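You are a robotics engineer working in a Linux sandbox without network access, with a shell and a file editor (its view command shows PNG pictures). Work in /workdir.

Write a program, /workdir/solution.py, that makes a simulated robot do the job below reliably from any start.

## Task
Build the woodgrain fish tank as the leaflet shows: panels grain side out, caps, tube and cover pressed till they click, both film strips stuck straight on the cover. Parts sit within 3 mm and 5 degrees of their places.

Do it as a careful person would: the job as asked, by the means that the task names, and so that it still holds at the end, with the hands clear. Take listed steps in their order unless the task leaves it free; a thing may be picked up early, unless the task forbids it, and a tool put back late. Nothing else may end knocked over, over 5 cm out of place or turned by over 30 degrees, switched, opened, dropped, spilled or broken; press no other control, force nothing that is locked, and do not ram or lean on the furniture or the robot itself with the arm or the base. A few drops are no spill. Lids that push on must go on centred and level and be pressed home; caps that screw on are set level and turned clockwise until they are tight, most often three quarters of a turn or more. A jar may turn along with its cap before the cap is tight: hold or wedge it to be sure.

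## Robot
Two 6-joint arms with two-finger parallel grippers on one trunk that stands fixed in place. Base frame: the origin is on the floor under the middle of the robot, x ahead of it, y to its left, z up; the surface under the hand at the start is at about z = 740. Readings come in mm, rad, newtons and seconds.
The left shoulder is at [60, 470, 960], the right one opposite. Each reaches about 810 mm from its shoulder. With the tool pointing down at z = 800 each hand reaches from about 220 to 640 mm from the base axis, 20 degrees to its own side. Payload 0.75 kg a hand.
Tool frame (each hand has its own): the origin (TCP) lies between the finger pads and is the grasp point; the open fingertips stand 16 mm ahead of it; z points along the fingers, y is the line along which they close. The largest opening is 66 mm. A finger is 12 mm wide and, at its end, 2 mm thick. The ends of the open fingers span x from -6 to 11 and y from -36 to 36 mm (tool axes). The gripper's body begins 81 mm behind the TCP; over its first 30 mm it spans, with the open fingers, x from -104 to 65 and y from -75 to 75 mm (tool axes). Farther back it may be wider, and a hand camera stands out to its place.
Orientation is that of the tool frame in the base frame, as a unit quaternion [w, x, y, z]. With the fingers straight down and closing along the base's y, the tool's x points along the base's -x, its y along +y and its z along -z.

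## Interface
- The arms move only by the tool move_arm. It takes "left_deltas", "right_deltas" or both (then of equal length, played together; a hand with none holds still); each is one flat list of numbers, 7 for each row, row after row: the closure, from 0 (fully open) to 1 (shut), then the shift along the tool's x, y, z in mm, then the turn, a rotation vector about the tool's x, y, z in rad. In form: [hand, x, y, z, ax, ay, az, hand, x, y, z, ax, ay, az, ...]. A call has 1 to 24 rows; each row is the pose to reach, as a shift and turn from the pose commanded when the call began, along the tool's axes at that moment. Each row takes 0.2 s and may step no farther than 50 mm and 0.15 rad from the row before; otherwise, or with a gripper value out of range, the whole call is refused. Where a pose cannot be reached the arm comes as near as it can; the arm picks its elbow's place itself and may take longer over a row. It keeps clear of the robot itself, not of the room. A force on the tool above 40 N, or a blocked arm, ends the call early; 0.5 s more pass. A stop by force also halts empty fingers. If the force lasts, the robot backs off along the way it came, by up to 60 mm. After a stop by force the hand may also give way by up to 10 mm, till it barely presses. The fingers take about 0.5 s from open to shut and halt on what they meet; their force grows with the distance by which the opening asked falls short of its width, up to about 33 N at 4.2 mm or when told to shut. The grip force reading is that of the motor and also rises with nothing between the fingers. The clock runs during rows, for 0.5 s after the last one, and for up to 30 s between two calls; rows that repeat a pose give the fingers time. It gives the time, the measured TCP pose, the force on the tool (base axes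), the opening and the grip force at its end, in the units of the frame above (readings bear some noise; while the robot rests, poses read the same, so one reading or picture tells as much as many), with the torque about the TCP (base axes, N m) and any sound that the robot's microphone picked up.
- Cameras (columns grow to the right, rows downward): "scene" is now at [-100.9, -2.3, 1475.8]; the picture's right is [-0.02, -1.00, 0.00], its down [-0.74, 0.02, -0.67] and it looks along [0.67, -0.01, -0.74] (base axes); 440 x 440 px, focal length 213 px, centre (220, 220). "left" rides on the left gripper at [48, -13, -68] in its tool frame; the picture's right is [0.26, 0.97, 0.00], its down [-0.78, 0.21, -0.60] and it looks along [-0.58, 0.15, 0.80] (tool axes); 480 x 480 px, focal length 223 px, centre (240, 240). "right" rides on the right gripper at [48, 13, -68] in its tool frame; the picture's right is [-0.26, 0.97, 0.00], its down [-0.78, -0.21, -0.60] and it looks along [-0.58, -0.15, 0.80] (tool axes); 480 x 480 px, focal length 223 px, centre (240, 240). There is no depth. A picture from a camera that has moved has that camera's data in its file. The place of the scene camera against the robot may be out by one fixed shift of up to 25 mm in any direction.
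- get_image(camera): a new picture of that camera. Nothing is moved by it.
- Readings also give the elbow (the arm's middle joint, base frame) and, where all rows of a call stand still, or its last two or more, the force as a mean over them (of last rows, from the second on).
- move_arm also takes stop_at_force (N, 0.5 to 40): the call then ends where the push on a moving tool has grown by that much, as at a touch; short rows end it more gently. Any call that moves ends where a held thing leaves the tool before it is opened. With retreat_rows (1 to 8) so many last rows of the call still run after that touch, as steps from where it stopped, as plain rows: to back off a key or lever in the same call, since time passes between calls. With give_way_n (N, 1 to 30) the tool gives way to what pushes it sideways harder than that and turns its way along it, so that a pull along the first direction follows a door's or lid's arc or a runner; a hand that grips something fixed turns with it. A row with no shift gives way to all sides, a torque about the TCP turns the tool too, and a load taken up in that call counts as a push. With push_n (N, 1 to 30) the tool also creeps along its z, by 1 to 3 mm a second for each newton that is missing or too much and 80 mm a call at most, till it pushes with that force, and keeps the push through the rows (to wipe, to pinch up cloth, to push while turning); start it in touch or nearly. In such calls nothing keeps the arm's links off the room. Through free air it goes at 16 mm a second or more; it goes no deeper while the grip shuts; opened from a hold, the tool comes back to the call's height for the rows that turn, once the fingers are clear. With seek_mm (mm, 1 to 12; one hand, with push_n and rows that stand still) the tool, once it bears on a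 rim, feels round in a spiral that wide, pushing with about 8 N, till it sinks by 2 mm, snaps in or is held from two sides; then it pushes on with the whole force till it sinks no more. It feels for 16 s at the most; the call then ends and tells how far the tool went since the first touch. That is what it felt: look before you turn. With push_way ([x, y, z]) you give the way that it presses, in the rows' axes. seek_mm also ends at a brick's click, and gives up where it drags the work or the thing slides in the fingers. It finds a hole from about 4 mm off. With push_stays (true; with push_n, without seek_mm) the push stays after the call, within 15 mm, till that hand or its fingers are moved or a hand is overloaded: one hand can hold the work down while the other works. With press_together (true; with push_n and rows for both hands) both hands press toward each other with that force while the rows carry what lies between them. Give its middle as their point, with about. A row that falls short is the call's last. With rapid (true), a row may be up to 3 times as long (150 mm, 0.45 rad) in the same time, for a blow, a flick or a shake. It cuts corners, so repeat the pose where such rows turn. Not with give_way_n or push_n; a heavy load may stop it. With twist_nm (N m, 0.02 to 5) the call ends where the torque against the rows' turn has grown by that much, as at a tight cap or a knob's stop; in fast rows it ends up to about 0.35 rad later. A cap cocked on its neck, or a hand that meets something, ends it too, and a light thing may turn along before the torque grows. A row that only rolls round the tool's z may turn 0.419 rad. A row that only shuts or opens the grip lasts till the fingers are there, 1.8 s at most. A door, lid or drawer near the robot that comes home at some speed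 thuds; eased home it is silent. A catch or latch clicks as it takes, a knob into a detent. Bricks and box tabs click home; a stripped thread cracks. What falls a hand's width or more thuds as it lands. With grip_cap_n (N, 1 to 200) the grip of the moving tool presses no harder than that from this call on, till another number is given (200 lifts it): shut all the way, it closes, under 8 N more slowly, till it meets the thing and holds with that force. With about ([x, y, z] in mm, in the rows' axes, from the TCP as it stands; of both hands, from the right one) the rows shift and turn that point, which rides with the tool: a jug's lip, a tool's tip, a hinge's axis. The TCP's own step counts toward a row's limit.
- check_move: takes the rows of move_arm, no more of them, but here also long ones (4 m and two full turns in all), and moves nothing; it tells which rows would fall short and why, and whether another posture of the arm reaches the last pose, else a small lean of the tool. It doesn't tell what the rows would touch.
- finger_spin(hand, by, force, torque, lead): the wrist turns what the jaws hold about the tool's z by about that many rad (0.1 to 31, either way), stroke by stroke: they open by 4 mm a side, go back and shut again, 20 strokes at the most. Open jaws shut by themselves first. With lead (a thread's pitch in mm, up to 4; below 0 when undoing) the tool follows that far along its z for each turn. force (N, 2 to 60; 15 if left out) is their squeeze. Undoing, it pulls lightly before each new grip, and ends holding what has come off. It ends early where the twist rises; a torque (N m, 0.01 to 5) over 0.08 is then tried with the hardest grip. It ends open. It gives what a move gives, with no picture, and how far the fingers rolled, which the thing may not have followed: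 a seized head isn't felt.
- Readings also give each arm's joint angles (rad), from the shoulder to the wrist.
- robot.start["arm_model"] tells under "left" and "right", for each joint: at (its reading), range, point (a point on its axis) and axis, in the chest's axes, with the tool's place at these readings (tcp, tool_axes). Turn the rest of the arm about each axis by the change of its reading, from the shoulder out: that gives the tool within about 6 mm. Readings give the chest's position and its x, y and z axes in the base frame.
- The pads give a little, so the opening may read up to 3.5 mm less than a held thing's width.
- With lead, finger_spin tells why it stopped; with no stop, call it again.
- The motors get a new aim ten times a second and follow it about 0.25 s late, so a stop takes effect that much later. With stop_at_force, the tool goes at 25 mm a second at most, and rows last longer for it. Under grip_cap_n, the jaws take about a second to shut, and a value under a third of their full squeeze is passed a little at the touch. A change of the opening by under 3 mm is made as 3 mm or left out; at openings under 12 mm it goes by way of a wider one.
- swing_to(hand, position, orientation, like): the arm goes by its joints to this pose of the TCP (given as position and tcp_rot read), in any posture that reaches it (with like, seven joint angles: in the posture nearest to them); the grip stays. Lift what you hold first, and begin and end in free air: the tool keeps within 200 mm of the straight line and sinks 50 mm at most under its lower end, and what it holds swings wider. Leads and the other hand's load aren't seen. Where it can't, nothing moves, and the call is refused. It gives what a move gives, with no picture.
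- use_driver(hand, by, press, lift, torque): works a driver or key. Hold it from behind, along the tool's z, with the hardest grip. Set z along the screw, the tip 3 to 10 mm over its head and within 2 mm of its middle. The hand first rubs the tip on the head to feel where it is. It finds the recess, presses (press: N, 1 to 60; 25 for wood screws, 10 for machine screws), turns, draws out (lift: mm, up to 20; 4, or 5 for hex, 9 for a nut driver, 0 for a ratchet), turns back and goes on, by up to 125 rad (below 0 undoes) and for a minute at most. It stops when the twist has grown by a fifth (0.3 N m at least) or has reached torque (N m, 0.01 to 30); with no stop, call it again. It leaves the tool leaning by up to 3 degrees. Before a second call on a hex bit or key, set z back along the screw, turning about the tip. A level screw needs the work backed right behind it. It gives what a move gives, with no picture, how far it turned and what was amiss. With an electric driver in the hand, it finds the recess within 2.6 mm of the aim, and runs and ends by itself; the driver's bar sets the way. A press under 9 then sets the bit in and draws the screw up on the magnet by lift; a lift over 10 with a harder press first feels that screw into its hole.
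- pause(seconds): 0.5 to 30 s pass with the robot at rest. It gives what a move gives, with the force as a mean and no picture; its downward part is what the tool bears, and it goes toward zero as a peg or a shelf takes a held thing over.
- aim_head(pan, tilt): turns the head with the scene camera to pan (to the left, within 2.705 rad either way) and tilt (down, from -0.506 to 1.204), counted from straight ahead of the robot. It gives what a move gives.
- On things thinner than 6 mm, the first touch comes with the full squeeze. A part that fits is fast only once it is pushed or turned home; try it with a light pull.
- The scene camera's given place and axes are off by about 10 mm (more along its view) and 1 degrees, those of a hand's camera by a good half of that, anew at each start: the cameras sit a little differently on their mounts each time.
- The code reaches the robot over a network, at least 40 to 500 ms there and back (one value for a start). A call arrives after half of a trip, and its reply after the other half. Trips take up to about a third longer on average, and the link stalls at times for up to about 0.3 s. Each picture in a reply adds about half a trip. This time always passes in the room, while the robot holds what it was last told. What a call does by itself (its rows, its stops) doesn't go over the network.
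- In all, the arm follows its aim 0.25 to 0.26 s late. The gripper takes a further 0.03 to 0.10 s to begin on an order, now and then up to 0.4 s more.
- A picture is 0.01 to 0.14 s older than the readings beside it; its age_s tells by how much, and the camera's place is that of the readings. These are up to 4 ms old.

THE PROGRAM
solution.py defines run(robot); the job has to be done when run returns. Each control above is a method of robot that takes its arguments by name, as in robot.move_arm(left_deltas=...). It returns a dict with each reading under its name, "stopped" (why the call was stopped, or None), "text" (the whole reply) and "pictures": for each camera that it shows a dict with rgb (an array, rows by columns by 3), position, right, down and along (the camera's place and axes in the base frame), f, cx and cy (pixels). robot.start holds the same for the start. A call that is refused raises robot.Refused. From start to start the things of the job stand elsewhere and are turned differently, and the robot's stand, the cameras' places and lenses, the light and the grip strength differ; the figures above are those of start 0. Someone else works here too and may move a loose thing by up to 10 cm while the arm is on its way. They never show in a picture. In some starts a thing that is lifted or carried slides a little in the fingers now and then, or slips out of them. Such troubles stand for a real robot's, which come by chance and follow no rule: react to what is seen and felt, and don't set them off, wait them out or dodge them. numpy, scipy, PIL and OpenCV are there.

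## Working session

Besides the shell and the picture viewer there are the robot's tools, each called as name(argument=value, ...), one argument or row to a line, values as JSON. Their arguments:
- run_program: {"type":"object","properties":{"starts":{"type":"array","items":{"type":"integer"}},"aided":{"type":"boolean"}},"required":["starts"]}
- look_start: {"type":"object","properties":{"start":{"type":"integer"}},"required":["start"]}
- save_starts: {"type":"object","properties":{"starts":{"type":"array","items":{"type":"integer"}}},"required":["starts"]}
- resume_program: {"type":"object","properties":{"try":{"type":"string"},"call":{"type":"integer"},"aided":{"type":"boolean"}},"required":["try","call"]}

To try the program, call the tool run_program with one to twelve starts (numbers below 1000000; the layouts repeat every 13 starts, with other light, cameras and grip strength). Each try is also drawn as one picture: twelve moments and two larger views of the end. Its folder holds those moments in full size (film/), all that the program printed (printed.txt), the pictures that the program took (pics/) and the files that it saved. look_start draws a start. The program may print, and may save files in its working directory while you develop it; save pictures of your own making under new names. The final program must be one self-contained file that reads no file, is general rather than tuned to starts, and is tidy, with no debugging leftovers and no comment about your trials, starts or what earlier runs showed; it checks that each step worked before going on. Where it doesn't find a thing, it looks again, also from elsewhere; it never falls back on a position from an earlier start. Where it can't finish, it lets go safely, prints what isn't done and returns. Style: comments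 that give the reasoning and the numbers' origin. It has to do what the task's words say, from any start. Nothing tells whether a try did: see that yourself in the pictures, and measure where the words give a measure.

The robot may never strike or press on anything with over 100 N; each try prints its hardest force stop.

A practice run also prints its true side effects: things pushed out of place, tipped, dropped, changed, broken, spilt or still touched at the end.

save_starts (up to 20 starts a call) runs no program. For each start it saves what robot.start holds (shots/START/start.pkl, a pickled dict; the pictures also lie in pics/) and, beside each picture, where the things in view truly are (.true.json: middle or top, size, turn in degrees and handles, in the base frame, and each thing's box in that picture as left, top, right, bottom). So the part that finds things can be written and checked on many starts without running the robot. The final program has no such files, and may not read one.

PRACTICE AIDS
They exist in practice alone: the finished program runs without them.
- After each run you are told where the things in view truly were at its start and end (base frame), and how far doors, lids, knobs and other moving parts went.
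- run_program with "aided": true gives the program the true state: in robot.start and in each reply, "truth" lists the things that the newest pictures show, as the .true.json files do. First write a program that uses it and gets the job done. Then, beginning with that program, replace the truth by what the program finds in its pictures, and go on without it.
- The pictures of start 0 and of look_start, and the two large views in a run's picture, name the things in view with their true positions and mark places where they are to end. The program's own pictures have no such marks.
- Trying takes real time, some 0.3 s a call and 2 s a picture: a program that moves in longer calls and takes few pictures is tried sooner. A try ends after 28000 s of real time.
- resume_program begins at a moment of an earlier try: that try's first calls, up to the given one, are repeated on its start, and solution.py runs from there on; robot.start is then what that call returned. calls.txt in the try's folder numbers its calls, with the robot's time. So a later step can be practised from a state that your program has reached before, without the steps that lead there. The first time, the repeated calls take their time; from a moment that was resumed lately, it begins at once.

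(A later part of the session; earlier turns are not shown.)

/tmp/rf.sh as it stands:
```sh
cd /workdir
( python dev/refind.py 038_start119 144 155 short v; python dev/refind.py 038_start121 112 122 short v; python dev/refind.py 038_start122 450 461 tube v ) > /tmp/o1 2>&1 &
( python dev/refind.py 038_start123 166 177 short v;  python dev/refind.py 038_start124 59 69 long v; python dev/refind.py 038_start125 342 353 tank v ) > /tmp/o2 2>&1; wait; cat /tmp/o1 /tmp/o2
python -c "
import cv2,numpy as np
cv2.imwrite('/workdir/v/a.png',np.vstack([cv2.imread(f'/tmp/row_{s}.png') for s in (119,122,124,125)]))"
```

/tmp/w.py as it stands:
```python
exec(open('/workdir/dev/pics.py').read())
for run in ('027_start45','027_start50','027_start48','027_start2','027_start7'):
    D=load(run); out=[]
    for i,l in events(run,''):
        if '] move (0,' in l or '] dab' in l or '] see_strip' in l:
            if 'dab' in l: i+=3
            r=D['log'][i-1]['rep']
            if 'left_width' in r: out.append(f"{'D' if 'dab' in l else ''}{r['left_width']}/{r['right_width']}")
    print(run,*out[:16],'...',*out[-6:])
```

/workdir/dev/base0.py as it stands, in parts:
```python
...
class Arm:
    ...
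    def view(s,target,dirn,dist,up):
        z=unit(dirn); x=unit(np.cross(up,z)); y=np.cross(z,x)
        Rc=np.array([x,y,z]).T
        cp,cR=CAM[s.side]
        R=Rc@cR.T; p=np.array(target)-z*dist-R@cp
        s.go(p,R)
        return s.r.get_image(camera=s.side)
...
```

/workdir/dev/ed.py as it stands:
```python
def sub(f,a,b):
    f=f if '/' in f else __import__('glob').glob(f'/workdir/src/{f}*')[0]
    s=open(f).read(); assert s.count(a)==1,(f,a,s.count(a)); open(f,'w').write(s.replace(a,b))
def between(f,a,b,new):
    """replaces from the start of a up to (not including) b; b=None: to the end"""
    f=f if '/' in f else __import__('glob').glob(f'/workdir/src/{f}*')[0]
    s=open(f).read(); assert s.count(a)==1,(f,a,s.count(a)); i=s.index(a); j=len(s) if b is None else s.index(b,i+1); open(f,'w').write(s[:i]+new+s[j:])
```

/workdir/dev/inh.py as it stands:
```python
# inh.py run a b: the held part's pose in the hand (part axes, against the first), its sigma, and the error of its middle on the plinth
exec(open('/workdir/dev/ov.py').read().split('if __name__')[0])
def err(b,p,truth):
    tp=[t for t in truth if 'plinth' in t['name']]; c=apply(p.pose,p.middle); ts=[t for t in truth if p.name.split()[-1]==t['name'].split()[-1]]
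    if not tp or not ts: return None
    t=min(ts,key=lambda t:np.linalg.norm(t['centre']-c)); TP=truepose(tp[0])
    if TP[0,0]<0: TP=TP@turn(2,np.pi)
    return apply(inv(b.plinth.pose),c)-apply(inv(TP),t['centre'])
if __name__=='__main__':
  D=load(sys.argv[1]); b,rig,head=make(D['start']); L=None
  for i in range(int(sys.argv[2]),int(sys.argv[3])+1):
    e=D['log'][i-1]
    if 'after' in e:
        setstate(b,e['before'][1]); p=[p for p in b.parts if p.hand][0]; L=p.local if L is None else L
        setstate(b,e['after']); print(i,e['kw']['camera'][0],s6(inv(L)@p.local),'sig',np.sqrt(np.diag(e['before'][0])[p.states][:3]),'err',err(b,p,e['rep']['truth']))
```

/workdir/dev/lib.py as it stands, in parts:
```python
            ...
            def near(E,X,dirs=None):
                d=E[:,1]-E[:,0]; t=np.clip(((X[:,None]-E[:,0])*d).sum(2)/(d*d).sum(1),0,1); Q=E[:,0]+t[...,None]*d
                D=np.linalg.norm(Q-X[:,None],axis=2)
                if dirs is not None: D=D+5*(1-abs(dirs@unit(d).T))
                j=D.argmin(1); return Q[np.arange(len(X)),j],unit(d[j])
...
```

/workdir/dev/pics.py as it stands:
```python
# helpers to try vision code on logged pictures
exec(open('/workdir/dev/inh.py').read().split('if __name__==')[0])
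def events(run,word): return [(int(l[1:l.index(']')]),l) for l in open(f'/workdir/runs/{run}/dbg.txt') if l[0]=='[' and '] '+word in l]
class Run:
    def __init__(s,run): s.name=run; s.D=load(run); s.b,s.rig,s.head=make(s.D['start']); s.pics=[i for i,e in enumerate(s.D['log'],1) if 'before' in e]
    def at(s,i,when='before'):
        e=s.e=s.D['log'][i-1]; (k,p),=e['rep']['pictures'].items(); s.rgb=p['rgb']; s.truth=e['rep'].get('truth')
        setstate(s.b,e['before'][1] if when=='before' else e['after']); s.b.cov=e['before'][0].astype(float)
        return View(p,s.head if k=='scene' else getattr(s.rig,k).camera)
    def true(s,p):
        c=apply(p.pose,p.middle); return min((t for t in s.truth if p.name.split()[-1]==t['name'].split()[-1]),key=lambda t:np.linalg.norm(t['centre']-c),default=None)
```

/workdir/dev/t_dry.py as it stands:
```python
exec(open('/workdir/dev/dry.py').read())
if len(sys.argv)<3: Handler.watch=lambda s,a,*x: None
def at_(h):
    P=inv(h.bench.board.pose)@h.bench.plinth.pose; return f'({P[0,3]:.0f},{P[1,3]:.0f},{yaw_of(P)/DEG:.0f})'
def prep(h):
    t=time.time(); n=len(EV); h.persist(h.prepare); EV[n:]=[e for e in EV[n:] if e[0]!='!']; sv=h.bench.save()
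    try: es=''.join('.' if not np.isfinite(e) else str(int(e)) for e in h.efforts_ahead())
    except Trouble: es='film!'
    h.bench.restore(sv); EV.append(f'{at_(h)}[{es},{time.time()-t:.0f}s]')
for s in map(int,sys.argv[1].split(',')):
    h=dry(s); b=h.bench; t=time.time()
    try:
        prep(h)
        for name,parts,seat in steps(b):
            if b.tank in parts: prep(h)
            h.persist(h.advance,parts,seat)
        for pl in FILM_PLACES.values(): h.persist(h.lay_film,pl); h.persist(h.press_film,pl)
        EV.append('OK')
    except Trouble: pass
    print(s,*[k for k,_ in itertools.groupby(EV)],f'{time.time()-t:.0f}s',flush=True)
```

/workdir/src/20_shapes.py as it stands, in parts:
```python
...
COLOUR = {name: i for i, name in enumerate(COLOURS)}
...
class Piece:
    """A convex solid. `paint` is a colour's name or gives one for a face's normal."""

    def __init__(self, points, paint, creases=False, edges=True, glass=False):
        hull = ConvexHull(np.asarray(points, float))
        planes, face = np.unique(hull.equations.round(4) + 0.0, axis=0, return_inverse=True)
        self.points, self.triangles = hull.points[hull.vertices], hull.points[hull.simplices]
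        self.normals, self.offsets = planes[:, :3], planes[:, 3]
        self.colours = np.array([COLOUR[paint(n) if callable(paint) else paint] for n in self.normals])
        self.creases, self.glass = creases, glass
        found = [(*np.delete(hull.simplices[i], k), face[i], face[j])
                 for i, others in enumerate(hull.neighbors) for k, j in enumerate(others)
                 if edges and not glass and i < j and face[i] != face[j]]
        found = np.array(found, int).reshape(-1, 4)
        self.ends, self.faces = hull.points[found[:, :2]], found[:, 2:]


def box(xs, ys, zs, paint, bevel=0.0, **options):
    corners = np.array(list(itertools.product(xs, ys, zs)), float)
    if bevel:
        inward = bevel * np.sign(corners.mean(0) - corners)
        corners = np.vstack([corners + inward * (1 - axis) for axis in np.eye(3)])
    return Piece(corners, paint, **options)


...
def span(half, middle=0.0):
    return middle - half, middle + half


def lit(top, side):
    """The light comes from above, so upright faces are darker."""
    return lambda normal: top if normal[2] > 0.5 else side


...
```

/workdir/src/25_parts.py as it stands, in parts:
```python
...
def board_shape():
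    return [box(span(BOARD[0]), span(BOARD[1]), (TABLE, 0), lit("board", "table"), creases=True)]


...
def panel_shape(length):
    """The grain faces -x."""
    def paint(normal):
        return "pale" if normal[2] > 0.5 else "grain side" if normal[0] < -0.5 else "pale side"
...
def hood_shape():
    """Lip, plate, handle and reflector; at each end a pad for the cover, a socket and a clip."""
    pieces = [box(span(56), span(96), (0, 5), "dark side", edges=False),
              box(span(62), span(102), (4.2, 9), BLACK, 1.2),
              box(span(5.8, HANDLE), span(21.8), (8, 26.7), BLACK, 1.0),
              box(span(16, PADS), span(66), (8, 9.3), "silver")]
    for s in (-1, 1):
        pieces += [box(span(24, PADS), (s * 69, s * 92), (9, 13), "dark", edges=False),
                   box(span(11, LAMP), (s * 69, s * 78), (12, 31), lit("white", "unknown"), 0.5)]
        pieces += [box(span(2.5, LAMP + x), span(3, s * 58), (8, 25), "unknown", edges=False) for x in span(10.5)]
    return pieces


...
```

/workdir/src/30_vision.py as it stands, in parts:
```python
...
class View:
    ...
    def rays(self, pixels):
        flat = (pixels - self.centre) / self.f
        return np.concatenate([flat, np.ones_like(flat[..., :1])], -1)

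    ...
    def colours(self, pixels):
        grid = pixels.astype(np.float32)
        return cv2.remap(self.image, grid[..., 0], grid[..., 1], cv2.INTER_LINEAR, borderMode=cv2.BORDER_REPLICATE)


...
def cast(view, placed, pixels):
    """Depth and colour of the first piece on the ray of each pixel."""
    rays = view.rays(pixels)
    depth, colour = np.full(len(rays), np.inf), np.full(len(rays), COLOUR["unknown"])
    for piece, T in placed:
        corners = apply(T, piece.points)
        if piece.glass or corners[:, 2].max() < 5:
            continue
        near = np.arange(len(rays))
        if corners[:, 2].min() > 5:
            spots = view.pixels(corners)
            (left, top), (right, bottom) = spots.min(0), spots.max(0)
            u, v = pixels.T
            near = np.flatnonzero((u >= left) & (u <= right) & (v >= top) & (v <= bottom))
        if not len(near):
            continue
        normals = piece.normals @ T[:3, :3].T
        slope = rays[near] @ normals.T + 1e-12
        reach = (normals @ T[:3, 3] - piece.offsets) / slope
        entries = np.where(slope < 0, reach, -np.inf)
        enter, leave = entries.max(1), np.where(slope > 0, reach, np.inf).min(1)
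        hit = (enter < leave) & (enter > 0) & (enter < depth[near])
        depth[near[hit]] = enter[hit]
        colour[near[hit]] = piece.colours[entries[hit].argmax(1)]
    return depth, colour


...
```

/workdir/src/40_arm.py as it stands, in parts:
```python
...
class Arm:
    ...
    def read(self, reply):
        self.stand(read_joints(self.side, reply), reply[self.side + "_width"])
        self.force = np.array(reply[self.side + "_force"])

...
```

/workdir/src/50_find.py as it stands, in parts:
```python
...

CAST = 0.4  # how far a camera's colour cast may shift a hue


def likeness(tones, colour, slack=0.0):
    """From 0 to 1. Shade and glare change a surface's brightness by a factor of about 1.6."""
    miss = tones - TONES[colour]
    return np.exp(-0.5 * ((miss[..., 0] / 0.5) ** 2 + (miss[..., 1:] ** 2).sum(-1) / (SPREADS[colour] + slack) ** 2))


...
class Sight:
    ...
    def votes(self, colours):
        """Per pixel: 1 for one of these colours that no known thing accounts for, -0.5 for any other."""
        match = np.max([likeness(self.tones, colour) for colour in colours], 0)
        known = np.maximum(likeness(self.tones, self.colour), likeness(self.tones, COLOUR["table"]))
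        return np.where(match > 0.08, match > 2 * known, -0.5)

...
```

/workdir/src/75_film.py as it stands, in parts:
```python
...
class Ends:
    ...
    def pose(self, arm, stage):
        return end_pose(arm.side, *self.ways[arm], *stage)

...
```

```bash
cd /workdir && cat src/45_bench.py src/60_skills.py src/80_job.py dev/refind.py exp/drop.py exp/full.py
```

```text
# ----------------------------------------------------------------------------
# The kit: how each part can lie and be gripped, and where it belongs.
# ----------------------------------------------------------------------------

# The tool's pose on the part, the width gripped, the opening to come with, and a penalty.
Grasp = collections.namedtuple("Grasp", "pose width opening penalty")

TILTS = np.arange(-60, 61, 7.5) * DEG
# The corners of a fingertip, and the middle of the pad behind it.
TIP_CORNERS, TIP = np.array([[-0.4, 0, 13.5], [9.9, 0, 13.5]]), np.array([4.6, 0, 8])
PALMS = skin(palm_shape("left") + palm_shape("right"), 8)


def pinches(point, closing, width, play, penalty=0.0, down=-EZ):
    """Grasps at every tilt about the closing line and with the hand either way round.
    The pads lie over the point, and the fingertips reach just as far down as it."""
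    grasps = []
    for sign, tilt in itertools.product((1, -1), TILTS):
        pose = np.eye(4)
        pose[:3, :3] = np.column_stack([np.cross(sign * closing, down), sign * closing, down])
        pose = pose @ turn(1, tilt)
        reach = ((TIP_CORNERS - TIP) @ pose[:3, :3].T @ down).max()
        pose[:3, 3] = point - reach * down - pose[:3, :3] @ TIP
        grasps.append(Grasp(pose, width, min(width + 2 * play, OPEN), penalty + 0.6 * tilt ** 2))
    return grasps


def turned(rest, first, last, step=5):
    return [turn(2, yaw * DEG) @ rest for yaw in range(first, last, step)]


ANY_WAY, EITHER_END = turned(np.eye(4), 0, 360), turned(np.eye(4), -90, 90)


class Part(Node):
    """A loose thing. `rests` are the poses in which it can lie on a flat top; lifted by `rise`,
    it is clear of its holder or seat, and an empty hand is clear of it. `presses` are the ways
    to bear on its top. One that doesn't stand would fall over or roll if it were set down."""

    def __init__(self, world, name, pieces, rests, grasps=(), presses=(), rise=45.0, stands=True):
        super().__init__(world, name, world.board, pieces=pieces)
        self.rests, self.presses, self.rise, self.stands = rests, presses, rise, stands
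        # A hand that leans far over would touch the part with its palm or its camera.
        body = Room([(piece, np.eye(4)) for piece in pieces])
        self.grasps = [grasp for grasp in grasps if body.admits(grasp.pose, PALMS, 5)]
        corners = np.vstack([piece.points for piece in pieces])
        self.middle, self.radius = (corners.min(0) + corners.max(0)) / 2, np.linalg.norm(np.ptp(corners, axis=0)) / 2
        self.small, self.skin = self.radius < 50, skin(pieces, max(self.radius / 25, 3))
        self.found = self.sought = self.inspected = self.seated = False
        self.balked = 0  # how often it wouldn't go home since it was last gripped

    @property
    def group(self):
        """The part and all that is built on it."""
        return [part for part in self.world.parts if part.rides_on(self)]

    def mark(self, found):
        for part in self.group:
            part.found, part.sought = found, False

    def tire_of(self, used):
        """Makes a grasp and its likes dearer, so that a second try doesn't fail as the first did."""
        self.grasps, self.presses = (
            [g._replace(penalty=g.penalty + (np.abs((g.pose - used.pose) * [60, 60, 60, 1]).max() < 10)) for g in grasps]
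            for grasps in (self.grasps, self.presses))

    def unsettle(self, mm):
        """It may have slid by about so much: between the pads, or on what it stands on."""
        if self.hand:
            self.doubt(mm * np.array([1, 0.1, 1, 0.2, 2, 0.2]), inv(self.local) @ shift(*TIP))
        else:
            self.doubt(mm * np.array([1, 1, 0.1, 0.05, 0.05, 0.5]), inv(self.pose) @ shift(*self.pose[:3, 3]))


def make_panel(world, length):
    # By its faces anywhere along the top; one that lies flat, across its edges.
    places = np.arange(-90, 91, 15.0)
    places = places[np.abs(places) < length / 2 - 10]
    grasps = [g for y in places for g in pinches([0, y, 21], EX, 4, 6, (y / 60) ** 2)]
    grasps += [g for y in places[::2] for s in (-1, 1) for g in pinches([1.5 * s, y, 20], EZ, 40, 8, 3, s * EX)]
    rests = [rest for s in (-1, 1) for rest in turned(shift(z=2) @ turn(1, s * np.pi / 2) @ shift(z=-20), -90, 90)]
    name = "long panel" if length > 150 else "short panel"
    return Part(world, name, panel_shape(length), rests, grasps, rise=62, stands=False)


def make_cap(world):
    ways = [turn(2, a)[:3, 0] for a in np.arange(0, 180, 15) * DEG]
    grasps = [g for closing in ways for g in pinches([0, 0, 3.5], closing, 15, 5)]
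    # Where room is short, it is taken higher up and with less play.
    grasps += [g for closing in ways for g in pinches([0, 0, 6.5], closing, 15, 3, 1.5)]
    # One that lies on its side, with its x down, is taken by its sides, so near its top that the
    # fingertips don't stick out under it once it is upright; or else from end to end.
    for down, closing in (turn(2, roll * DEG)[:3, :2].T for roll in (0, -20, 20)):
        grasps += pinches((5.5 - 8 * abs(down[1])) * down + 10.5 * EZ, closing, 15, 3, 0.5 + abs(down[1]), down)
    grasps += pinches([5, 0, 9.6], EZ, 19, 5, 2, EX)
    rests = [np.eye(4), *turned(shift(-9, 0, 7.6) @ turn(1, np.pi / 2), 0, 360, 45)]
    # Fingertips 6 mm apart straddle the dome's top; wider apart, they would cock the cap. Their ends have to be level.
    presses = [Grasp(shift(z=12) @ pose @ shift(*-6.6 * EZ - TIP_CORNERS.mean(0)), 0, 6, (lean / 20) ** 2)
               for lean in range(-24, 25, 8) for pose in turned(turn(0, np.pi + lean * DEG), 0, 360, 20)]
    return Part(world, "cap", cap_shape(), rests, grasps, presses)


def make_tube(world):
    # Its seat is at the end of the arms' reach, so the hand may also lean round it toward the robot.
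    grasps = [g for lean in (0, 15) for closing, _, up in [turn(1, -lean * DEG)[:3, :3].T] for y in range(-30, 31, 15)
              for g in pinches(y * EY - (5.5 - lean / 15) * up, closing, 15, 6, (y / 30) ** 2 + lean / 40, -up)]
    return Part(world, "tube", tube_shape(), turned(shift(z=8), -90, 90), grasps, pinches([0, 0, 6.5], EX, 0, 4.5), stands=False)


SIGHTS = 14  # the filter keeps track of where so many past pictures were taken from


class Bench(World):
    """The green board and all that stands on or round it."""

    def __init__(self):
        super().__init__()
        self.board = Node(self, "board", pieces=board_shape())
        self.viewpoints = itertools.cycle([Node(self, "viewpoint") for _ in range(SIGHTS)])
        self.platform = Fixture(self, "platform", pieces=platform_shape())
        self.table = Fixture(self, "table", self.board, pieces=table_shape())
        self.rack = Fixture(self, "rack", self.board, shift(-68, 280), rack_shape())
        self.block = Fixture(self, "block", self.board, shift(-107.5, 0), block_shape())
        self.rest = Fixture(self, "rest", self.board, shift(-110, -300), rest_shape())

        self.plinth = Part(self, "plinth", plinth_shape(), EITHER_END, [
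            g for x, y in POSTS for closing in (EX, EY)
            for g in pinches([x, y, 26] - 3 * np.sign([x, y, 0]) * closing, closing, 18, 8)])
        self.panels = [make_panel(self, length) for length in (121, 121, 201, 201)]
        self.caps = [make_cap(self) for _ in POSTS]
        self.tank = Part(self, "tank", tank_shape(), EITHER_END,
                         [g for x in span(58.5) for g in pinches([x, 0, 94], EX, 3, 9)], rise=75)
        self.hood = Part(self, "hood", hood_shape(), ANY_WAY,
                         pinches([HANDLE, 0, 12], EX, 12, 7) + pinches([HANDLE, 0, 12], EY, 44, 8, 1.0))
        self.tube = make_tube(self)
        self.cover = Part(self, "cover", cover_shape(), ANY_WAY,
                          [g for y in range(-45, 46, 15) for g in pinches([0, y, 1.5], EX, 56, 5, (y / 30) ** 2)],
                          [g for pose in turned(np.eye(4), 0, 180, 45) for g in pinches([4, 0, 30], pose[:3, 0], 0, 4.5)])
        self.strips = [Part(self, "film strip", strip_shape(DROOP), turned(shift(z=24.5), -90, 90)) for _ in range(2)]
        self.leaflet = Part(self, "leaflet", leaflet_shape(), turned(np.eye(4), -40, 41))
        # Of things of one colour the larger comes first, as the smaller would fit into its outline.
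        self.parts = [self.leaflet, self.plinth, self.hood, self.cover, self.tank,
                      *self.panels[::-1], *self.strips, self.tube, *self.caps]

        # What lies in a holder is first expected there; the panels lean 5 degrees in their slots.
        homes = [(panel, self.rack, shift(x, 0, 8) @ turn(1, -5 * DEG), [1, 2, 0.3, 0.1, 2, 0.3])
                 for panel, x in zip(self.panels, RACK_SLOTS)]
        homes += [(strip, self.block, shift(x, 0, 24.5), [1, 1, 0.5, 0.1, 0.1, 0.5])
                  for strip, x in zip(self.strips, span(27.5))]
        homes += [(self.tube, self.rest, shift(z=19), [1, 2, 0.5, 0.1, 0, 0.3])]
        for part, holder, local, sigmas in homes:
            part.put(holder, local, sigmas)
            part.found = True

    def bodies(self):
        return [self.board] + [part for part in self.parts if part.found]

    def floor(self, x, y):
        """The height of the broad top or post, if any, on which a small thing would come to lie."""
        height, plinth_tops = ground(x, y), [(self.plinth, which) for which in (0, 1, 7, 13, 19)]
        for body, which in ((self.rack, 0), (self.block, 0), *plinth_tops, (self.hood, 1)):
            if body.found:
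                slab, frame = body.pieces[which], inv(self.board.pose) @ body.pose
                low, high = slab.points.min(0), slab.points.max(0)
                places = apply(inv(frame), np.stack([x, y, height], -1))
                over = ((places > low) & (places < high))[..., :2].all(-1)
                height = np.where(over, height + high[2] - places[..., 2], height)
        return height


def ground(x, y):
    """The height of the board, or of the table beside it."""
    return np.where((np.abs(x) < BOARD[0]) & (np.abs(y) < BOARD[1]), 0.0, TABLE)


# ----------------------------------------------------------------------------
# Looking and getting about
# ----------------------------------------------------------------------------

# Postures of the left hand from which its camera overlooks its half of the table, high above
# all things: x, y, z, then heading, tilt and roll in degrees. The right hand mirrors them.
# They differ in every joint, so the same pictures calibrate the arm.
LOOKOUTS = ((480, 250, 990, -100, -10, 10), (420, 120, 980, -60, 10, 20), (300, 120, 970, -20, 0, -30),
            (300, 330, 1000, -10, 0, 0), (540, 190, 1000, -10, 10, -10), (500, 380, 1000, 0, 0, -25))


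class Scout:
    """Keeps the bench's model true to what the cameras show."""

    def __init__(self, robot):
        self.robot, self.bench = robot, Bench()
        self.rig = Rig(robot, self.bench)
        scene = robot.start["pictures"]["scene"]
        pose = shift(*scene["position"])
        pose[:3, :3] = Rotation.from_matrix(np.transpose([scene["right"], scene["down"], scene["along"]])).as_matrix()
        self.head = Node(self.bench, "scene", None, pose)
        self.head.doubt([15, 15, 20, 1, 1, 1])
        self.lenses = {arm: View(robot.start["pictures"][arm.side], arm.camera) for arm in self.rig.arms}

    def picture(self, camera):
        return View(self.robot.get_image(camera=camera.name)["pictures"][camera.name], camera)

    def room(self, arm):
        return Room(standing(self.bench) + carried(self.bench, self.rig.other(arm)))

    def travel(self, arm, angles):
        require(np.isfinite(arm.strain(angles)), "out of reach")
        if np.abs(angles - arm.tool.angles).max() < 0.03:
            return
        path = clear_path(arm, angles, self.room(arm), 22) or clear_path(arm, angles, self.room(arm), 10)
        require(path, "no clear way")
        require(self.rig.follow({arm: path}, 150 if arm.held else 210), "stopped on the way")
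        if arm.held:
            arm.held.unsettle(1)

    def travel_to_look(self, arm, angles, opening=OPEN):
        """Where there is room, the hand then opens wide, as its fingers would hide half of the picture."""
        if self.room(arm).admits_arm(arm, angles, OPEN, 3):
            opening = OPEN
        self.rig.grip({arm: min(arm.opening, opening)})
        self.travel(arm, angles)
        self.rig.grip({arm: opening})

    def stand_aside(self, arm):
        """Takes an arm out of the other's way."""
        self.travel(arm, np.r_[0.1, PARK[1:3], arm.tool.angles[3:] if arm.held else PARK[3:]])
        if arm.adrift:
            self.rig.swing(arm, arm.aim)

    def make_way_for(self, arm):
        other = self.rig.other(arm)
        try:
            self.stand_aside(other)
        except Trouble:
            self.stand_aside(arm)
            self.stand_aside(other)

    def look(self, camera):
        """Updates the filter from a new picture. A part that isn't where it was expected is
        sought nearby, and failing that counts as lost."""
        bench, view = self.bench, self.picture(camera)
        bodies = [finger for arm in self.rig.arms for finger in arm.fingers] + bench.bodies()
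        saved = bench.save()
        supports = bench.fit(view, bodies)
        seen = {part: tally(supports[body] for body in part.group) for part in bench.parts if part.found and not part.seated}
        strays = [part for part, (share, count) in seen.items() if share < 0.5 and count * (1 - share) > 7 + part.radius / 6]
        if strays:
            bench.restore(saved)
            supports = bench.fit(view, [body for body in bodies if not any(map(body.rides_on, strays))])
        for part in strays:
            share, count = seen[part]
            # Poor light may explain half of the edges missing; whether a hand still has it, the fingers tell.
            part.mark(self.seek_nearby(part, view, count) or share > 0.33 or bool(part.hand))
        view.supports = bench.support(view, bodies) if strays else supports
        return view

    def seek_nearby(self, part, view, expected):
        """Tells whether the view shows the part a little way off, and if so puts it there."""
        bench, saved = self.bench, self.bench.save()
        fingers = [finger for arm in self.rig.arms if arm.held is part for finger in arm.fingers]
        for mm in (4,) if part.hand else (2, 12):
            part.unsettle(mm)
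            if part.hand:
                part.hand.loosen(1)
            elif not part.stands:
                part.doubt([0, 0, 0, 0, 5, 0])  # a panel may have flopped over in its slot
            supports = bench.fit(view, part.group + fingers)
            share, count = tally(supports[body] for body in part.group)
            if share > 0.7 and count > expected / 2:
                part.unsettle(mm / 2)  # one picture may mislead
                return True
            bench.restore(saved)
        return False

    def inspect(self, part, arm):
        """Finds a part anew in close views from three sides; one view can't tell how a cap lies."""
        focus, ways, sights = apply(part.pose, part.middle), [], []

        def way(angles):
            return unit(apply(arm.pose_at(angles), arm.camera.local[:3, 3]) - focus)

        open_view = Room(standing(self.bench, part))
        options = [q for q in itertools.islice(viewpoints(arm, self.room(arm), focus, 170 + part.radius), 30)
                   if open_view.admits(shift(*focus), np.outer(np.arange(15, 130, 5), way(q)), 4)]
        require(options, "no place to look from")
        for _ in range(3):
            angles = min(options, key=lambda q: max((way(q) @ other for other in ways), default=-way(q)[2]))
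            ways.append(way(angles))
            self.travel_to_look(arm, angles)
            part.mark(False)
            sights.append(Sight(self.bench, self.look(arm.camera)))
        find(part, sights)
        part.inspected = True

    def lookout(self, arm, index):
        x, y, z, heading, tilt, roll = LOOKOUTS[index] * np.array([1, SIDE[arm.side]] * 3)
        return inverse(arm.side, shift(x, y, z) @ turn(2, heading * DEG) @ turn(1, np.pi - tilt * DEG) @ turn(2, roll * DEG))

    def get_bearings(self):
        """Finds the board, and each hand camera's place against it, from scratch."""
        bench = self.bench
        for arm in self.rig.arms:
            self.rig.swing(arm, PARK)
        view = self.picture(self.head)
        find_board(bench, view)
        require(bench.fit(view, bench.bodies())[bench.board][0] > 0.5, "the board isn't in sight")
        sights = [Sight(bench, view)]
        for part in (bench.leaflet, bench.plinth):
            find(part, sights)
        for arm in self.rig.arms:
            for index in range(len(LOOKOUTS)):
                self.travel(arm, self.lookout(arm, index))
                view, saved = self.picture(arm.camera), bench.save()
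                bench.fit(view, arm.fingers)
                shares = [share for share, count in bench.fit(view, bench.bodies()).values() if count > 15]
                if len(shares) > 2 and np.mean(shares) > 0.78:
                    break
                bench.restore(saved)
            else:
                raise Trouble(f"the {arm.side} camera's pictures don't match the scene")
            sights.append(Sight(bench, view))
        self.search(sights, 4)
        return True

    def search(self, sights=(), at_least=1):
        """Looks from one lookout after another till all parts are found."""
        bench, arms = self.bench, [arm for arm in self.rig.arms if not arm.held]
        order = range(1 if sights else 0, len(LOOKOUTS))
        if not sights:
            for arm in self.rig.arms:
                self.stand_aside(arm)
            sights = [Sight(bench, self.look(self.head))]
        for batch in (order[:at_least + 1], order[at_least + 1:]):
            for arm in arms if batch else ():
                for index in batch:
                    self.travel_to_look(arm, self.lookout(arm, index))
                    sights.append(Sight(bench, self.look(arm.camera)))
                self.stand_aside(arm)
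            for sight in sights:
                sight.predict(bench)
            for part in bench.parts:
                if not part.found and not part.seated:
                    find(part, sights)
            if all(part.found for part in bench.parts):
                break
        for part in bench.parts:
            part.sought = True

    def take_stock(self, *needed):
        """Searches for what is needed and lost. Anything else that is lost may lie in the way, and is searched for once."""
        if any(not part.found and (part in needed or not part.sought) for part in self.bench.parts):
            self.search()


# ----------------------------------------------------------------------------
# The job
# ----------------------------------------------------------------------------

class Worker(Finisher):
    def prepare(self):
        """Puts the plinth where the hands can do all that is left. If there is no such place, each step finds its own."""
        self.take_stock(*self.bench.parts)
        require(self.bench.plinth.found, "the plinth isn't in sight")
        station = self.best_station(self.efforts_ahead)
        if station is not None:
            self.shift_plinth(station)
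        return True

    def retire(self, arm):
        """Sets down what the hand still holds, and takes it out of the way."""
        if arm.held:
            self.put_aside(arm)
        self.stand_aside(arm)
        return True


def run(robot):
    worker = Worker(robot)
    todo = [("finding the kit", worker.get_bearings), ("the plinth", worker.prepare)]
    for name, parts, seat in steps(worker.bench):
        if worker.bench.tank in parts:  # once that is in, only the round caps are left to drag the plinth by
            todo.append(("making room for the film", worker.prepare))
        todo.append((name, worker.advance, parts, seat))
    todo += [(f"{doing} the film strip on the {name}", step, place) for name, place in FILM_PLACES.items()
             for doing, step in (("laying", worker.lay_film), ("pressing", worker.press_film))]
    try:
        while todo:
            worker.persist(*todo[0][1:])
            del todo[0]
        print("The fish tank is built.")
    except Trouble as trouble:
        print(f"Gave up: {trouble}. Not done: {', '.join(name for name, *_ in todo)}.")
    for arm in worker.rig.arms:
        try:
            worker.persist(worker.retire, arm)
        except Trouble as trouble:
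            print(f"The {arm.side} hand isn't put away: {trouble}.")
# refind.py run first last name [v]: repeats a search on the logged pictures first..last
exec(open('/workdir/dev/w.py').read())
def setup(run,a,z,name):
    R=Run(run); b=R.b; kept=[]
    for i in [p for p in R.pics if a<=p<=z]:
        v=R.at(i,'after')
        if i==max(p for p in R.pics if p<=z): R.at(i); b.fit(v,b.bodies())
        for arm in R.rig.arms:
            w=next(e['rep'][arm.side+'_width'] for e in R.D['log'][:i][::-1] if 'left_width' in e['rep'])
            for limb,fr in zip(arm.limbs,arm.limb_frames(arm.tool.joints,w)): limb.local=fr
        s=Sight(b,v); s.rgb=R.rgb; kept.append((s,s.view.camera.local))
    sights=[s for s,_ in kept]
    for s,l in kept: s.view.camera.put(b.board,l,[1,1,1,.1,.1,.1])
    for s in sights: s.predict(b)
    return R,sights,next(p for p in b.parts if name in p.name and not p.found)
if __name__=='__main__':
    run,a,z,name=sys.argv[1],int(sys.argv[2]),int(sys.argv[3]),sys.argv[4]
    R,sights,part=setup(run,a,z,name); b=R.b
    _tp=try_poses;_t=tally;Q=[]
    def tally(s): r=_t(s); Q.append(r); return r
    def try_poses(part,poses,*a):
        Q.clear(); t=time.time(); r=_tp(part,poses,*a); P=Poll(part,sights)
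        print(len(poses),r,apply(poses[0],part.middle).round(),f'votes {P.at(apply(poses[0],P.points)).mean():.2f}',' '.join(f'{a[0]:.2f},{c[0]:.2f}/{c[1]:.0f}' for a,c in sorted(zip(Q[::2],Q[1::2]),key=lambda x:-x[0][0])[:3]),f'{time.time()-t:.0f}s'); return r
    if len(sys.argv)>5:
        P=Poll(part,sights); row=[]
        for s,v in P.votes.items():
            im=cv2.resize(s.rgb[...,::-1],v.shape[::-1]).astype(float); im[v>0]=im[v>0]*.3+[180,0,180]; im[v==0]=im[v==0]*.6+[100,50,0]; row.append(cv2.resize(im.clip(0,255).astype(np.uint8),(240,240)))
        cv2.imwrite(f'/tmp/row_{run[-3:]}.png',np.hstack(row[:5]))
    t=time.time(); find(part,sights); tr=[t for t in R.truth or [] if name.split()[-1] in t['name']]
    B=np.array([t['centre'] for e in R.D['log'] for t in e['rep'].get('truth') or [] if 'stand' in t['name']][0])-[-68,280,9]
    print(run[-3:],part.found,apply(part.local,part.middle).round(),'x',part.local[:3,0],'y',part.local[:3,1],'true',[((t['centre']-B).astype(int).tolist(),t['tilt']) for t in tr if t['tilt']>6 or len(tr)==1],f'{time.time()-t:.0f}s')
# lets go of some parts in mid-air, to practise finding and taking them again
_clasp=Builder.clasp; DROPS={}
def clasp(s,arm,part,grasp):
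    r=_clasp(s,arm,part,grasp)
    if not DROPS:
        g=DROPS['g']=np.random.default_rng(int(abs(s.first['left_position'][2]*977+s.first['right_position'][1]*131)))
        DROPS['todo']=[s.bench.panels[g.integers(4)],*g.choice([s.bench.tank,s.bench.hood,s.bench.tube,s.bench.cover,s.bench.cover],2,replace=False)]
    if r and part in DROPS['todo']:
        DROPS['todo']=[p for p in DROPS['todo'] if p is not part]; part.fuse=int(DROPS['g'].choice([DROPS['g'].integers(2,5),DROPS['g'].integers(8,24)]))
    return r
Builder.clasp=clasp
_cm2=Rig.command
def cm2(s,tracks,**k):
    arm=next((a for a in tracks if a.held and hasattr(a.held,'fuse')),None)
    if arm and len(tracks)==1 and len(tracks[arm])>3 and np.abs(tracks[arm][-1]-arm.aim).max()>0.03:
        part,track=arm.held,tracks[arm]
        if part.fuse>=len(track)-3: part.fuse-=len(track)-3
        else:
            j=part.fuse; del part.fuse; track=track[:j+3]; wide=1-min(arm.grasp.width+7,66)/66
            if j>19: _cm2(s,{arm:track[:10]}); track=track[10:]; j-=10
            def rows(c,f=arm.rows):
                r=np.reshape(f(c),(-1,7)); r[-3:,0]=wide; return r.ravel().tolist()
            arm.rows=rows; _cm2(s,{arm:track},**k); del arm.rows
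            _cm2(s,{arm:[arm.tool.joints]*4}); arm.adrift=True
            dbg('DROP',part.name,apply(part.pose,part.middle)); return False
    return _cm2(s,tracks,**k)
Rig.command=cm2
# the whole job, with a checkpoint before each step; after a resume it skips the steps done
_W,_persist=Worker,Worker.persist
def persist(s,step,*a):
    s.count=getattr(s,'count',-1)+1
    if not s.more.get('count',0)<=s.count<=globals().get('LAST',99): return
    if s.count: checkpoint(s,count=s.count)
    dbg('=====',s.count,step.__name__,a[0][0].name if a and isinstance(a[0],list) else '',f'clock {LOG[-1]["rep"].get("clock") if LOG else 0}')
    _persist(s,step,*a)
Worker.persist=persist
def Worker(robot): return builder(robot,_W)
```

```bash
cd /workdir && cat dev/w.py dev/ed.py && grep -n "\.colours\b\|lit(\|BLACK" src/*.py dev/w.py dev/ov.py dev/t_dry.py | grep -v "^src/25_parts"
```

```text
# a dry worker in the state after a logged picture
exec(open('/workdir/dev/near.py').read().split("if __name__")[0])
def worker(run,i,now=None):
    R=Run(run); R.at(max(p for p in R.pics if p<=i),'after'); h=Worker.__new__(Worker); h.bench,h.rig,h.head,h.R=R.b,R.rig,R.head,R
    h.lenses={a:View(R.D['start']['pictures'][a.side],a.camera) for a in R.rig.arms}
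    e=next(e for e in R.D['log'][:now or i][::-1] if 'left_width' in e['rep'])
    for a in R.rig.arms:
        a.read(e['rep']); a.aim=a.tool.joints
        for p in R.b.parts:
            if p.parent is a.tool: a.held=p; a.grasp=min(p.grasps,key=lambda g:np.abs(g.pose-inv(p.local)).sum())
    for p in R.b.parts: p.seated=p is not R.b.plinth and p.rides_on(R.b.plinth)
    return h
def why(h,arm,q,opening=None):
    P,M=arm.cloud(q,opening or arm.width); W=apply(arm.pose_at(q),P); out=[]
    for nd in h.bench.solids():
        if nd.hand is not arm.tool:
            f=lambda W:np.min([(apply(inv(nd.pose),W)@pc.normals.T+pc.offsets).max(1) for pc in nd.pieces],0)
            d=f(W)-M; out.append((round(d.min(),1),nd.name,P[d.argmin()].round().astype(int).tolist()))
            if arm.held: out.append((round(f(apply(arm.pose_at(q)@arm.held.local,arm.held.skin)).min(),1),nd.name,'held'))
    return [(float(a),b,c) for a,b,c in sorted(out,key=lambda o:o[0])[:3]]
def sub(f,a,b):
    f=f if '/' in f else __import__('glob').glob(f'/workdir/src/{f}*')[0]
    s=open(f).read(); assert s.count(a)==1,(f,a,s.count(a)); open(f,'w').write(s.replace(a,b))
def between(f,a,b,new):
    """replaces from the start of a up to (not including) b; b=None: to the end"""
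    f=f if '/' in f else __import__('glob').glob(f'/workdir/src/{f}*')[0]
    s=open(f).read(); assert s.count(a)==1,(f,a,s.count(a)); i=s.index(a); j=len(s) if b is None else s.index(b,i+1); open(f,'w').write(s[:i]+new+s[j:])
src/20_shapes.py:18:MATERIAL = np.array([COLOUR[name.split()[0]] for name in COLOURS])
src/20_shapes.py:29:        self.colours = np.array([COLOUR[paint(n) if callable(paint) else paint] for n in self.normals])
src/20_shapes.py:68:def lit(top, side):
src/20_shapes.py:73:BLACK = lit("dark", "dark side")
src/30_vision.py:185:        colour[near[hit]] = piece.colours[entries[hit].argmax(1)]
src/30_vision.py:251:        rgb = sum(self.view.colours(line + k * self.along[:, None]) for k in (-1.3, 0, 1.3)) / 3
src/50_find.py:27:        tones = tone(view.colours(view.pixels(apply(inv(view.camera.pose) @ frame, np.stack([x, y, 0 * x], -1)))))
src/50_find.py:50:        tones = tone(view.colours(self.grid))
src/50_find.py:99:        colours = {colour for pieces in shown.values() for piece in pieces for colour in piece.colours} - {COLOUR["unknown"]}
dev/w.py:2:exec(open('/workdir/dev/near.py').read().split("if __name__")[0])
dev/ov.py:12:    plain=a.endswith('-'); i,*z=a.rstrip('-').split(':'); e=D['log'][int(i)-1]; (k,p),=e['rep']['pictures'].items()
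dev/t_dry.py:10:for s in map(int,sys.argv[1].split(',')):
```

```bash
cd /workdir && cat dev/near.py | head -60; cat dev/log.py | head -70; ls runs | tail -30
```

```text
# near.py run calls..: the model's least gaps between each arm and other things
exec(open('/workdir/dev/pics.py').read())
def gaps(R,i):
    R.at(i,'after'); out=[]
    for e in R.D['log'][:i][::-1]:
        if 'left_width' in e['rep']: break
    for arm in R.rig.arms: arm.width=e['rep'][arm.side+'_width']
    for arm in R.rig.arms:
        P=arm.cloud(arm.tool.angles,arm.width)[0]; W=apply(arm.tool.pose,P); r=np.r_[np.zeros(len(P)-8),np.full(8,42)]
        for nd in R.b.solids():
            if nd.hand is not arm.tool:
                d=np.min([(apply(inv(nd.pose),W)@pc.normals.T+pc.offsets).max(1)-r for pc in nd.pieces],0)
                out.append((round(d.min()),arm.side[0],nd.name+'*'*bool(nd.hand),P[d.argmin()].round().astype(int).tolist()))
    return sorted(out)
if __name__=='__main__':
    R=Run(sys.argv[1])
    for i in map(int,sys.argv[2:]): print(i,*gaps(R,i)[:7])
# ---- development only ----
import pickle, time, traceback, sys
np.set_printoptions(precision=1, suppress=True, linewidth=200)
LOG=[]; OUT=open('dbg.txt','w')
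MUTE=[]
def dbg(*a): MUTE or print(f'[{len(LOG)}]',*a,file=OUT,flush=True)
def s6(T): return untwist(T)*[1,1,1,1/DEG,1/DEG,1/DEG]
class Spy:
    def __init__(s,r): s.r=r; s.start=r.start; s.Refused=r.Refused; s.truth=r.start.get('truth'); s.t=0
    def __getattr__(s,n):
        def f(**kw):
            t=time.time(); rep=getattr(s.r,n)(**kw); s.t+=time.time()-t
            if rep.get('truth'): s.truth=rep['truth']
            LOG.append(dict(name=n,kw=kw,rep=dict(rep)))
            extra=[l for l in rep['text'].split('\n') if l and not l.startswith(('clock','left_','right_','chest','head pan','left joints','right joints','stops so far','stopped'))]
            if n!='get_image' and (extra or rep.get('stopped')): dbg('  >>',rep.get('stopped'),'|',' / '.join(extra)[:300])
            return rep
        return f
def note(**kw): LOG[-1].update(kw)
def snapshot(w): return [(w.nodes.index(n.parent) if n.parent else None,n.local.copy(),getattr(n,'joints',None),n.found) for n in w.nodes]
_fit=World.fit
def fit(w,view,bodies,*a,**k):
    e=view.entry if view.hands is None else None
    if e is not None and 'before' not in e: e['before']=(w.cov.astype(np.float32),snapshot(w))
    s=_fit(w,view,bodies,*a,**k)
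    if e is not None: e['after']=snapshot(w)
    return s
World.fit=fit
_vi=View.__init__
def vi(v,*a): _vi(v,*a); v.entry=LOG[-1] if LOG and LOG[-1]['name']=='get_image' else None
View.__init__=vi
_look=Scout.look
def look(s,camera,*a,**k):
    v=_look(s,camera,*a,**k); v.entry['after']=snapshot(s.bench); sh,n=tally(v.supports.values())
    dbg(f'  look {camera.name[0]} {sh:.2f}/{n:.0f}',*[f"{b.name}{'*' if b.hand else ''}{'' if b.found else '(LOST)'} {x[0]:.2f}/{x[1]:.0f}" for b,x in v.supports.items() if (x[1]>7 and x[0]<.7) or not b.found or (b.hand and b.name!='finger')])
    return v
Scout.look=look
def traced(cls,name,fmt=None):
    f=getattr(cls,name) if cls else globals()[name]
    def g(*a,**k):
        if not fmt: dbg(name,*[getattr(x,'name',None) or x.side for x in a if isinstance(x,(Node,Arm))]); return f(*a,**k)
        t=time.time(); r=f(*a,**k); dbg(name,fmt(r,*a),f'{time.time()-t:.0f}s' if time.time()-t>2 else ''); return r
    setattr(cls,name,g) if cls else globals().__setitem__(name,g)
traced(None,'find',lambda r,p,s:f'{p.name} {p.found} {s6(p.local).round()}')
traced(None,'plan_route',lambda r,p,*a:p.name+' '+' + '.join(f'{l.arm.side} {l.cost:.1f} at {l.grasp.pose[:3,3].round()} dir {l.grasp.pose[:3,2]} to {l.goal[:3,3].round()}' for l in r or []))
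for _n in ('search','pick','slide','hand_over','set_down','insert','press_home','put_aside','inspect'): traced(Builder,_n)
traced(None,'height',lambda r,p,s:f'{r:.1f} at {s6(inv(s.host.pose@s.pose)@p.pose)} +-{uncertainty(p,s.host,p.world.cov):.1f}')
traced(Builder,'push',lambda r,s,a,f,*m:f'{f} tip {apply(a.tool.pose,TIP)} force {a.force}')
traced(Finisher,'see_strip',lambda r,h,s,*a:f'{r} {min((s6(inv(p)@s.local) for p in FILM_PLACES.values()),key=np.linalg.norm)}')
traced(Ends,'__init__',lambda r,e,*a:list(e.ways.values()))
traced(Ends,'move',lambda r,e,f,s,*a:f'{s[-1]} {s6(inv(f[-1])@e.between())} {e.rig.left.force} {e.rig.right.force} {[(*map(int,t["centre"]),t["tilt"]) for t in e.rig.robot.truth or [] if "strip" in t["name"]]}')
traced(Finisher,'dab'); traced(Finisher,'take_back')
_ins=Builder.insert
def ins(s,a,seat): p=a.held; _ins(s,a,seat); dbg('SEATED',s6(inv(seat.host.pose@seat.pose)@p.pose))
Builder.insert=ins
_cm=Rig.command
def cm(s,tracks,**k): r=_cm(s,tracks,**k); note(aims={a.side:(a.aim,a.tool.joints) for a in tracks}); return r
Rig.command=cm
traced(Builder,'clasp',lambda r,s,a,p,g:f'{r} width {a.width} off {s6(p.local@g.pose)}')
_bs=Builder.best_station
def bs(s,e):
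    MUTE.append(1)
    try: return _bs(s,e)
    finally: MUTE.pop()
Builder.best_station=bs
traced(Builder,'best_station',lambda r,s,e:f'{s6(inv(s.bench.board.pose)@s.bench.plinth.pose)[[0,1,5]]} -> {None if r is None else s6(inv(s.bench.board.pose)@r)[[0,1,5]]}')
traced(Builder,'shift_plinth',lambda r,s,e:f'{s6(inv(s.bench.board.pose)@s.bench.plinth.pose)[[0,1,5]]}')
_tr=Trouble.__init__
def tr(s,*a): _tr(s,*a); dbg('TROUBLE',*a)
Trouble.__init__=tr
035_start104
035_start92
035_start93
035_start94
035_start95
035_start96
035_start97
035_start98
035_start99
036_start98
037_start105
037_start106
037_start107
037_start108
037_start109
037_start110
037_start111
037_start112
037_start113
037_start115
037_start116
037_start117
038_start118
038_start119
038_start120
038_start121
038_start122
038_start123
038_start124
038_start125
```

```bash
cd /workdir && tar czf bak/14.tgz src && cat > /tmp/e.py <<'EOF'
exec(open('/workdir/dev/ed.py').read())
sub('20_','''    """A convex solid. `paint` is a colour's name or gives one for a face's normal."""
''','''    """A convex solid. `paint` names its colour, or does so for a face's normal. The light comes from
    above, so that may be a pair: the colour of a face while it looks up, and a darker one otherwise."""
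''')
sub('20_','''        self.colours = np.array([COLOUR[paint(n) if callable(paint) else paint] for n in self.normals])
''','''        self.colours = np.array([[COLOUR[name] for name in np.broadcast_to(paint(n) if callable(paint) else paint, 2)]
                                 for n in self.normals])
''')
between('20_','def lit(top, side):',None,'''BLACK, GRAIN, PALE = ((name, name + " side") for name in ("dark", "grain", "pale"))


''')
sub('25_','lit("board", "table")','("board", "table")')
sub('25_','lit("white", "unknown")','("white", "unknown")')
between('25_','    def paint(normal):','\n\nPOSTS =','''    return [box(span(2), span(length / 2), (0, 40), lambda normal: GRAIN if normal[0] < -0.5 else PALE, creases=True)]
''')
sub('30_','''    rays = view.rays(pixels)
    depth''','''    rays, up = view.rays(pixels), view.camera.pose[2, :3]
    depth''')
sub('30_','''        colour[near[hit]] = piece.colours[entries[hit].argmax(1)]
''','''        colour[near[hit]] = np.where(normals @ up > 0.5, *piece.colours.T)[entries[hit].argmax(1)]
''')
sub('50_','for colour in piece.colours} -','for colour in piece.colours.flat} -')
sub('50_','''        match = np.max([likeness(self.tones, colour) for colour in colours], 0)
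        known = np.maximum(likeness(self.tones, self.colour), likeness(self.tones, COLOUR["table"]))
''','''        match = np.max([likeness(self.tones, colour, GLARE) for colour in colours], 0)
        known = np.maximum(likeness(self.tones, self.colour, GLARE), likeness(self.tones, COLOUR["table"], GLARE))
''')
sub('50_','''CAST = 0.4  # how far a camera's colour cast may shift a hue
''','''CAST, GLARE = 0.4, 0.06  # how far a hue may be shifted by a camera's colour cast, and by the light's angle
''')
EOF
python /tmp/e.py && sed -n 1,12p dev/pics.py | cut -c1-220 && time bash /tmp/rf.sh
```

```text
# helpers to try vision code on logged pictures
exec(open('/workdir/dev/inh.py').read().split('if __name__==')[0])
def events(run,word): return [(int(l[1:l.index(']')]),l) for l in open(f'/workdir/runs/{run}/dbg.txt') if l[0]=='[' and '] '+word in l]
class Run:
    def __init__(s,run): s.name=run; s.D=load(run); s.b,s.rig,s.head=make(s.D['start']); s.pics=[i for i,e in enumerate(s.D['log'],1) if 'before' in e]
    def at(s,i,when='before'):
        e=s.e=s.D['log'][i-1]; (k,p),=e['rep']['pictures'].items(); s.rgb=p['rgb']; s.truth=e['rep'].get('truth')
        setstate(s.b,e['before'][1] if when=='before' else e['after']); s.b.cov=e['before'][0].astype(float)
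        return View(p,s.head if k=='scene' else getattr(s.rig,k).camera)
    def true(s,p):
        c=apply(p.pose,p.middle); return min((t for t in s.truth if p.name.split()[-1]==t['name'].split()[-1]),key=lambda t:np.linalg.norm(t['centre']-c),default=None)
1 False [-29. 209.  43.] votes 1.67 0.25,0.27/90 0s
4 False [236. 159.  -7.] votes 2.07 0.64,0.75/36 0.02,0.05/59 0.01,0.06/63 1s
7 False [ 188. -207.    5.] votes 1.31 0.23,0.26/73 0.13,0.16/86 0.10,0.08/95 2s
3 False [236. 153.  -7.] votes 2.02 0.67,0.73/37 0.00,0.00/71 0.00,0.00/0 1s
4 False [236. 168.  -7.] votes 2.01 0.65,0.73/33 0.04,0.10/62 0.03,0.04/73 1s
12 True [-29. 231.  22.] votes 3.49 0.89,0.94/87 0.88,0.93/86 0.67,0.77/108 2s
119 True [-24. 233.  20.] x [0. 0. 1.] y [-0.7 -0.7  0. ] true [([-25, 233, 20], 90)] 9s
1 False [  5. 277.  28.] votes 1.24 0.21,0.40/78 0s
9 False [230. 459.  -7.] votes 2.38 0.27,0.27/22 0.20,0.40/20 0.17,0.27/26 1s
9 False [227. 444.  -7.] votes 2.21 0.23,0.35/26 0.23,0.11/9 0.21,0.39/31 1s
9 False [236. 471.  -7.] votes 2.41 0.31,0.38/26 0.21,0.42/12 0.18,0.52/25 1s
9 False [242. 402.  -7.] votes 2.20 0.35,0.58/26 0.20,0.42/19 0.18,0.29/28 1s
12 True [ 12. 298.  17.] votes 3.04 0.70,0.80/60 0.55,0.70/77 0.52,0.67/91 2s
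121 True [  8. 298.  15.] x [-0.9  0.  -0.5] y [ 0. -1. -0.] true [([13, 302, 11], 119)] 10s
1 False [ 59. -96. 145.] votes -1.21 0.08,0.15/89 0s
1 False [209. 153.  -1.] votes 2.61 0.55,0.59/79 0s
1 True [  50. -258.    8.] votes 2.07 0.97,1.00/126 0s
122 True [  49. -258.    8.] x [1.  0.1 0.1] y [-0.1  1.   0. ] true [([48, -256, 8], 61)] 1s
1 False [-43. 221.  44.] votes 1.85 0.22,0.40/102 0s
2 False [ 242. -159.   -7.] votes 2.05 0.41,0.55/22 0.00,0.00/70 0s
9 False [131. 498.  -4.] votes 1.71 0.02,0.05/19 0.02,0.04/23 0.02,0.05/21 1s
2 False [ 239. -153.   -7.] votes 2.09 0.49,0.65/26 0.00,0.02/62 0s
2 False [ 236. -165.   -7.] votes 2.02 0.51,0.57/23 0.01,0.00/70 0s
12 True [-50. 240.  22.] votes 3.57 0.88,0.95/114 0.62,0.87/119 0.58,0.84/116 2s
123 True [-48. 236.  20.] x [ 0. -0. -1.] y [-0.6 -0.8  0. ] true [([-48, 236, 20], 90)] 8s
1 False [ 33. 209.  29.] votes -0.84 0.02,0.03/157 0s
2 False [223. 162.  -7.] votes 2.26 0.76,0.76/55 0.05,0.09/99 1s
2 True [-23. 179.   2.] votes 2.27 0.67,0.80/99 0.60,0.73/152 1s
124 True [-35. 185.  11.] x [ 0. -0.  1.] y [-0.4  0.9  0. ] true [([-35, 186, 20], 101)] 2s
1 False [ 46.  47. 103.] votes -0.85 0.02,0.05/299 0s
5 False [ 90. 366.  60.] votes -0.06 0.24,0.25/132 0.04,0.08/25 0.03,0.07/30 1s
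4 False [387. 375.  51.] votes 0.03 0.00,0.00/0 0.00,0.00/0 0.00,0.00/0 0s
4 False [259. 309.  56.] votes -0.15 0.19,0.22/82 0.06,0.04/24 0.05,0.11/9 1s
4 False [365. 506.  51.] votes -0.30 0.00,0.00/0 0.00,0.00/3 0.00,0.00/0 0s
12 False [ 56.  82. 135.] votes 0.38 0.40,0.52/95 0.38,0.46/114 0.20,0.38/138 4s
12 False [114. 325.  48.] votes 1.08 0.23,0.24/153 0.22,0.23/124 0.11,0.16/114 2s
12 False [388. 384.  74.] votes 0.47 0.00,0.00/0 0.00,0.00/0 0.00,0.00/0 1s
125 False [ 46.  47. 157.] x [ 1. -0. -0.] y [0. 1. 0.] true [([35, 166, 95], 23)] 14s
real	0m35.149s
user	1m4.411s
sys	0m1.841s
```

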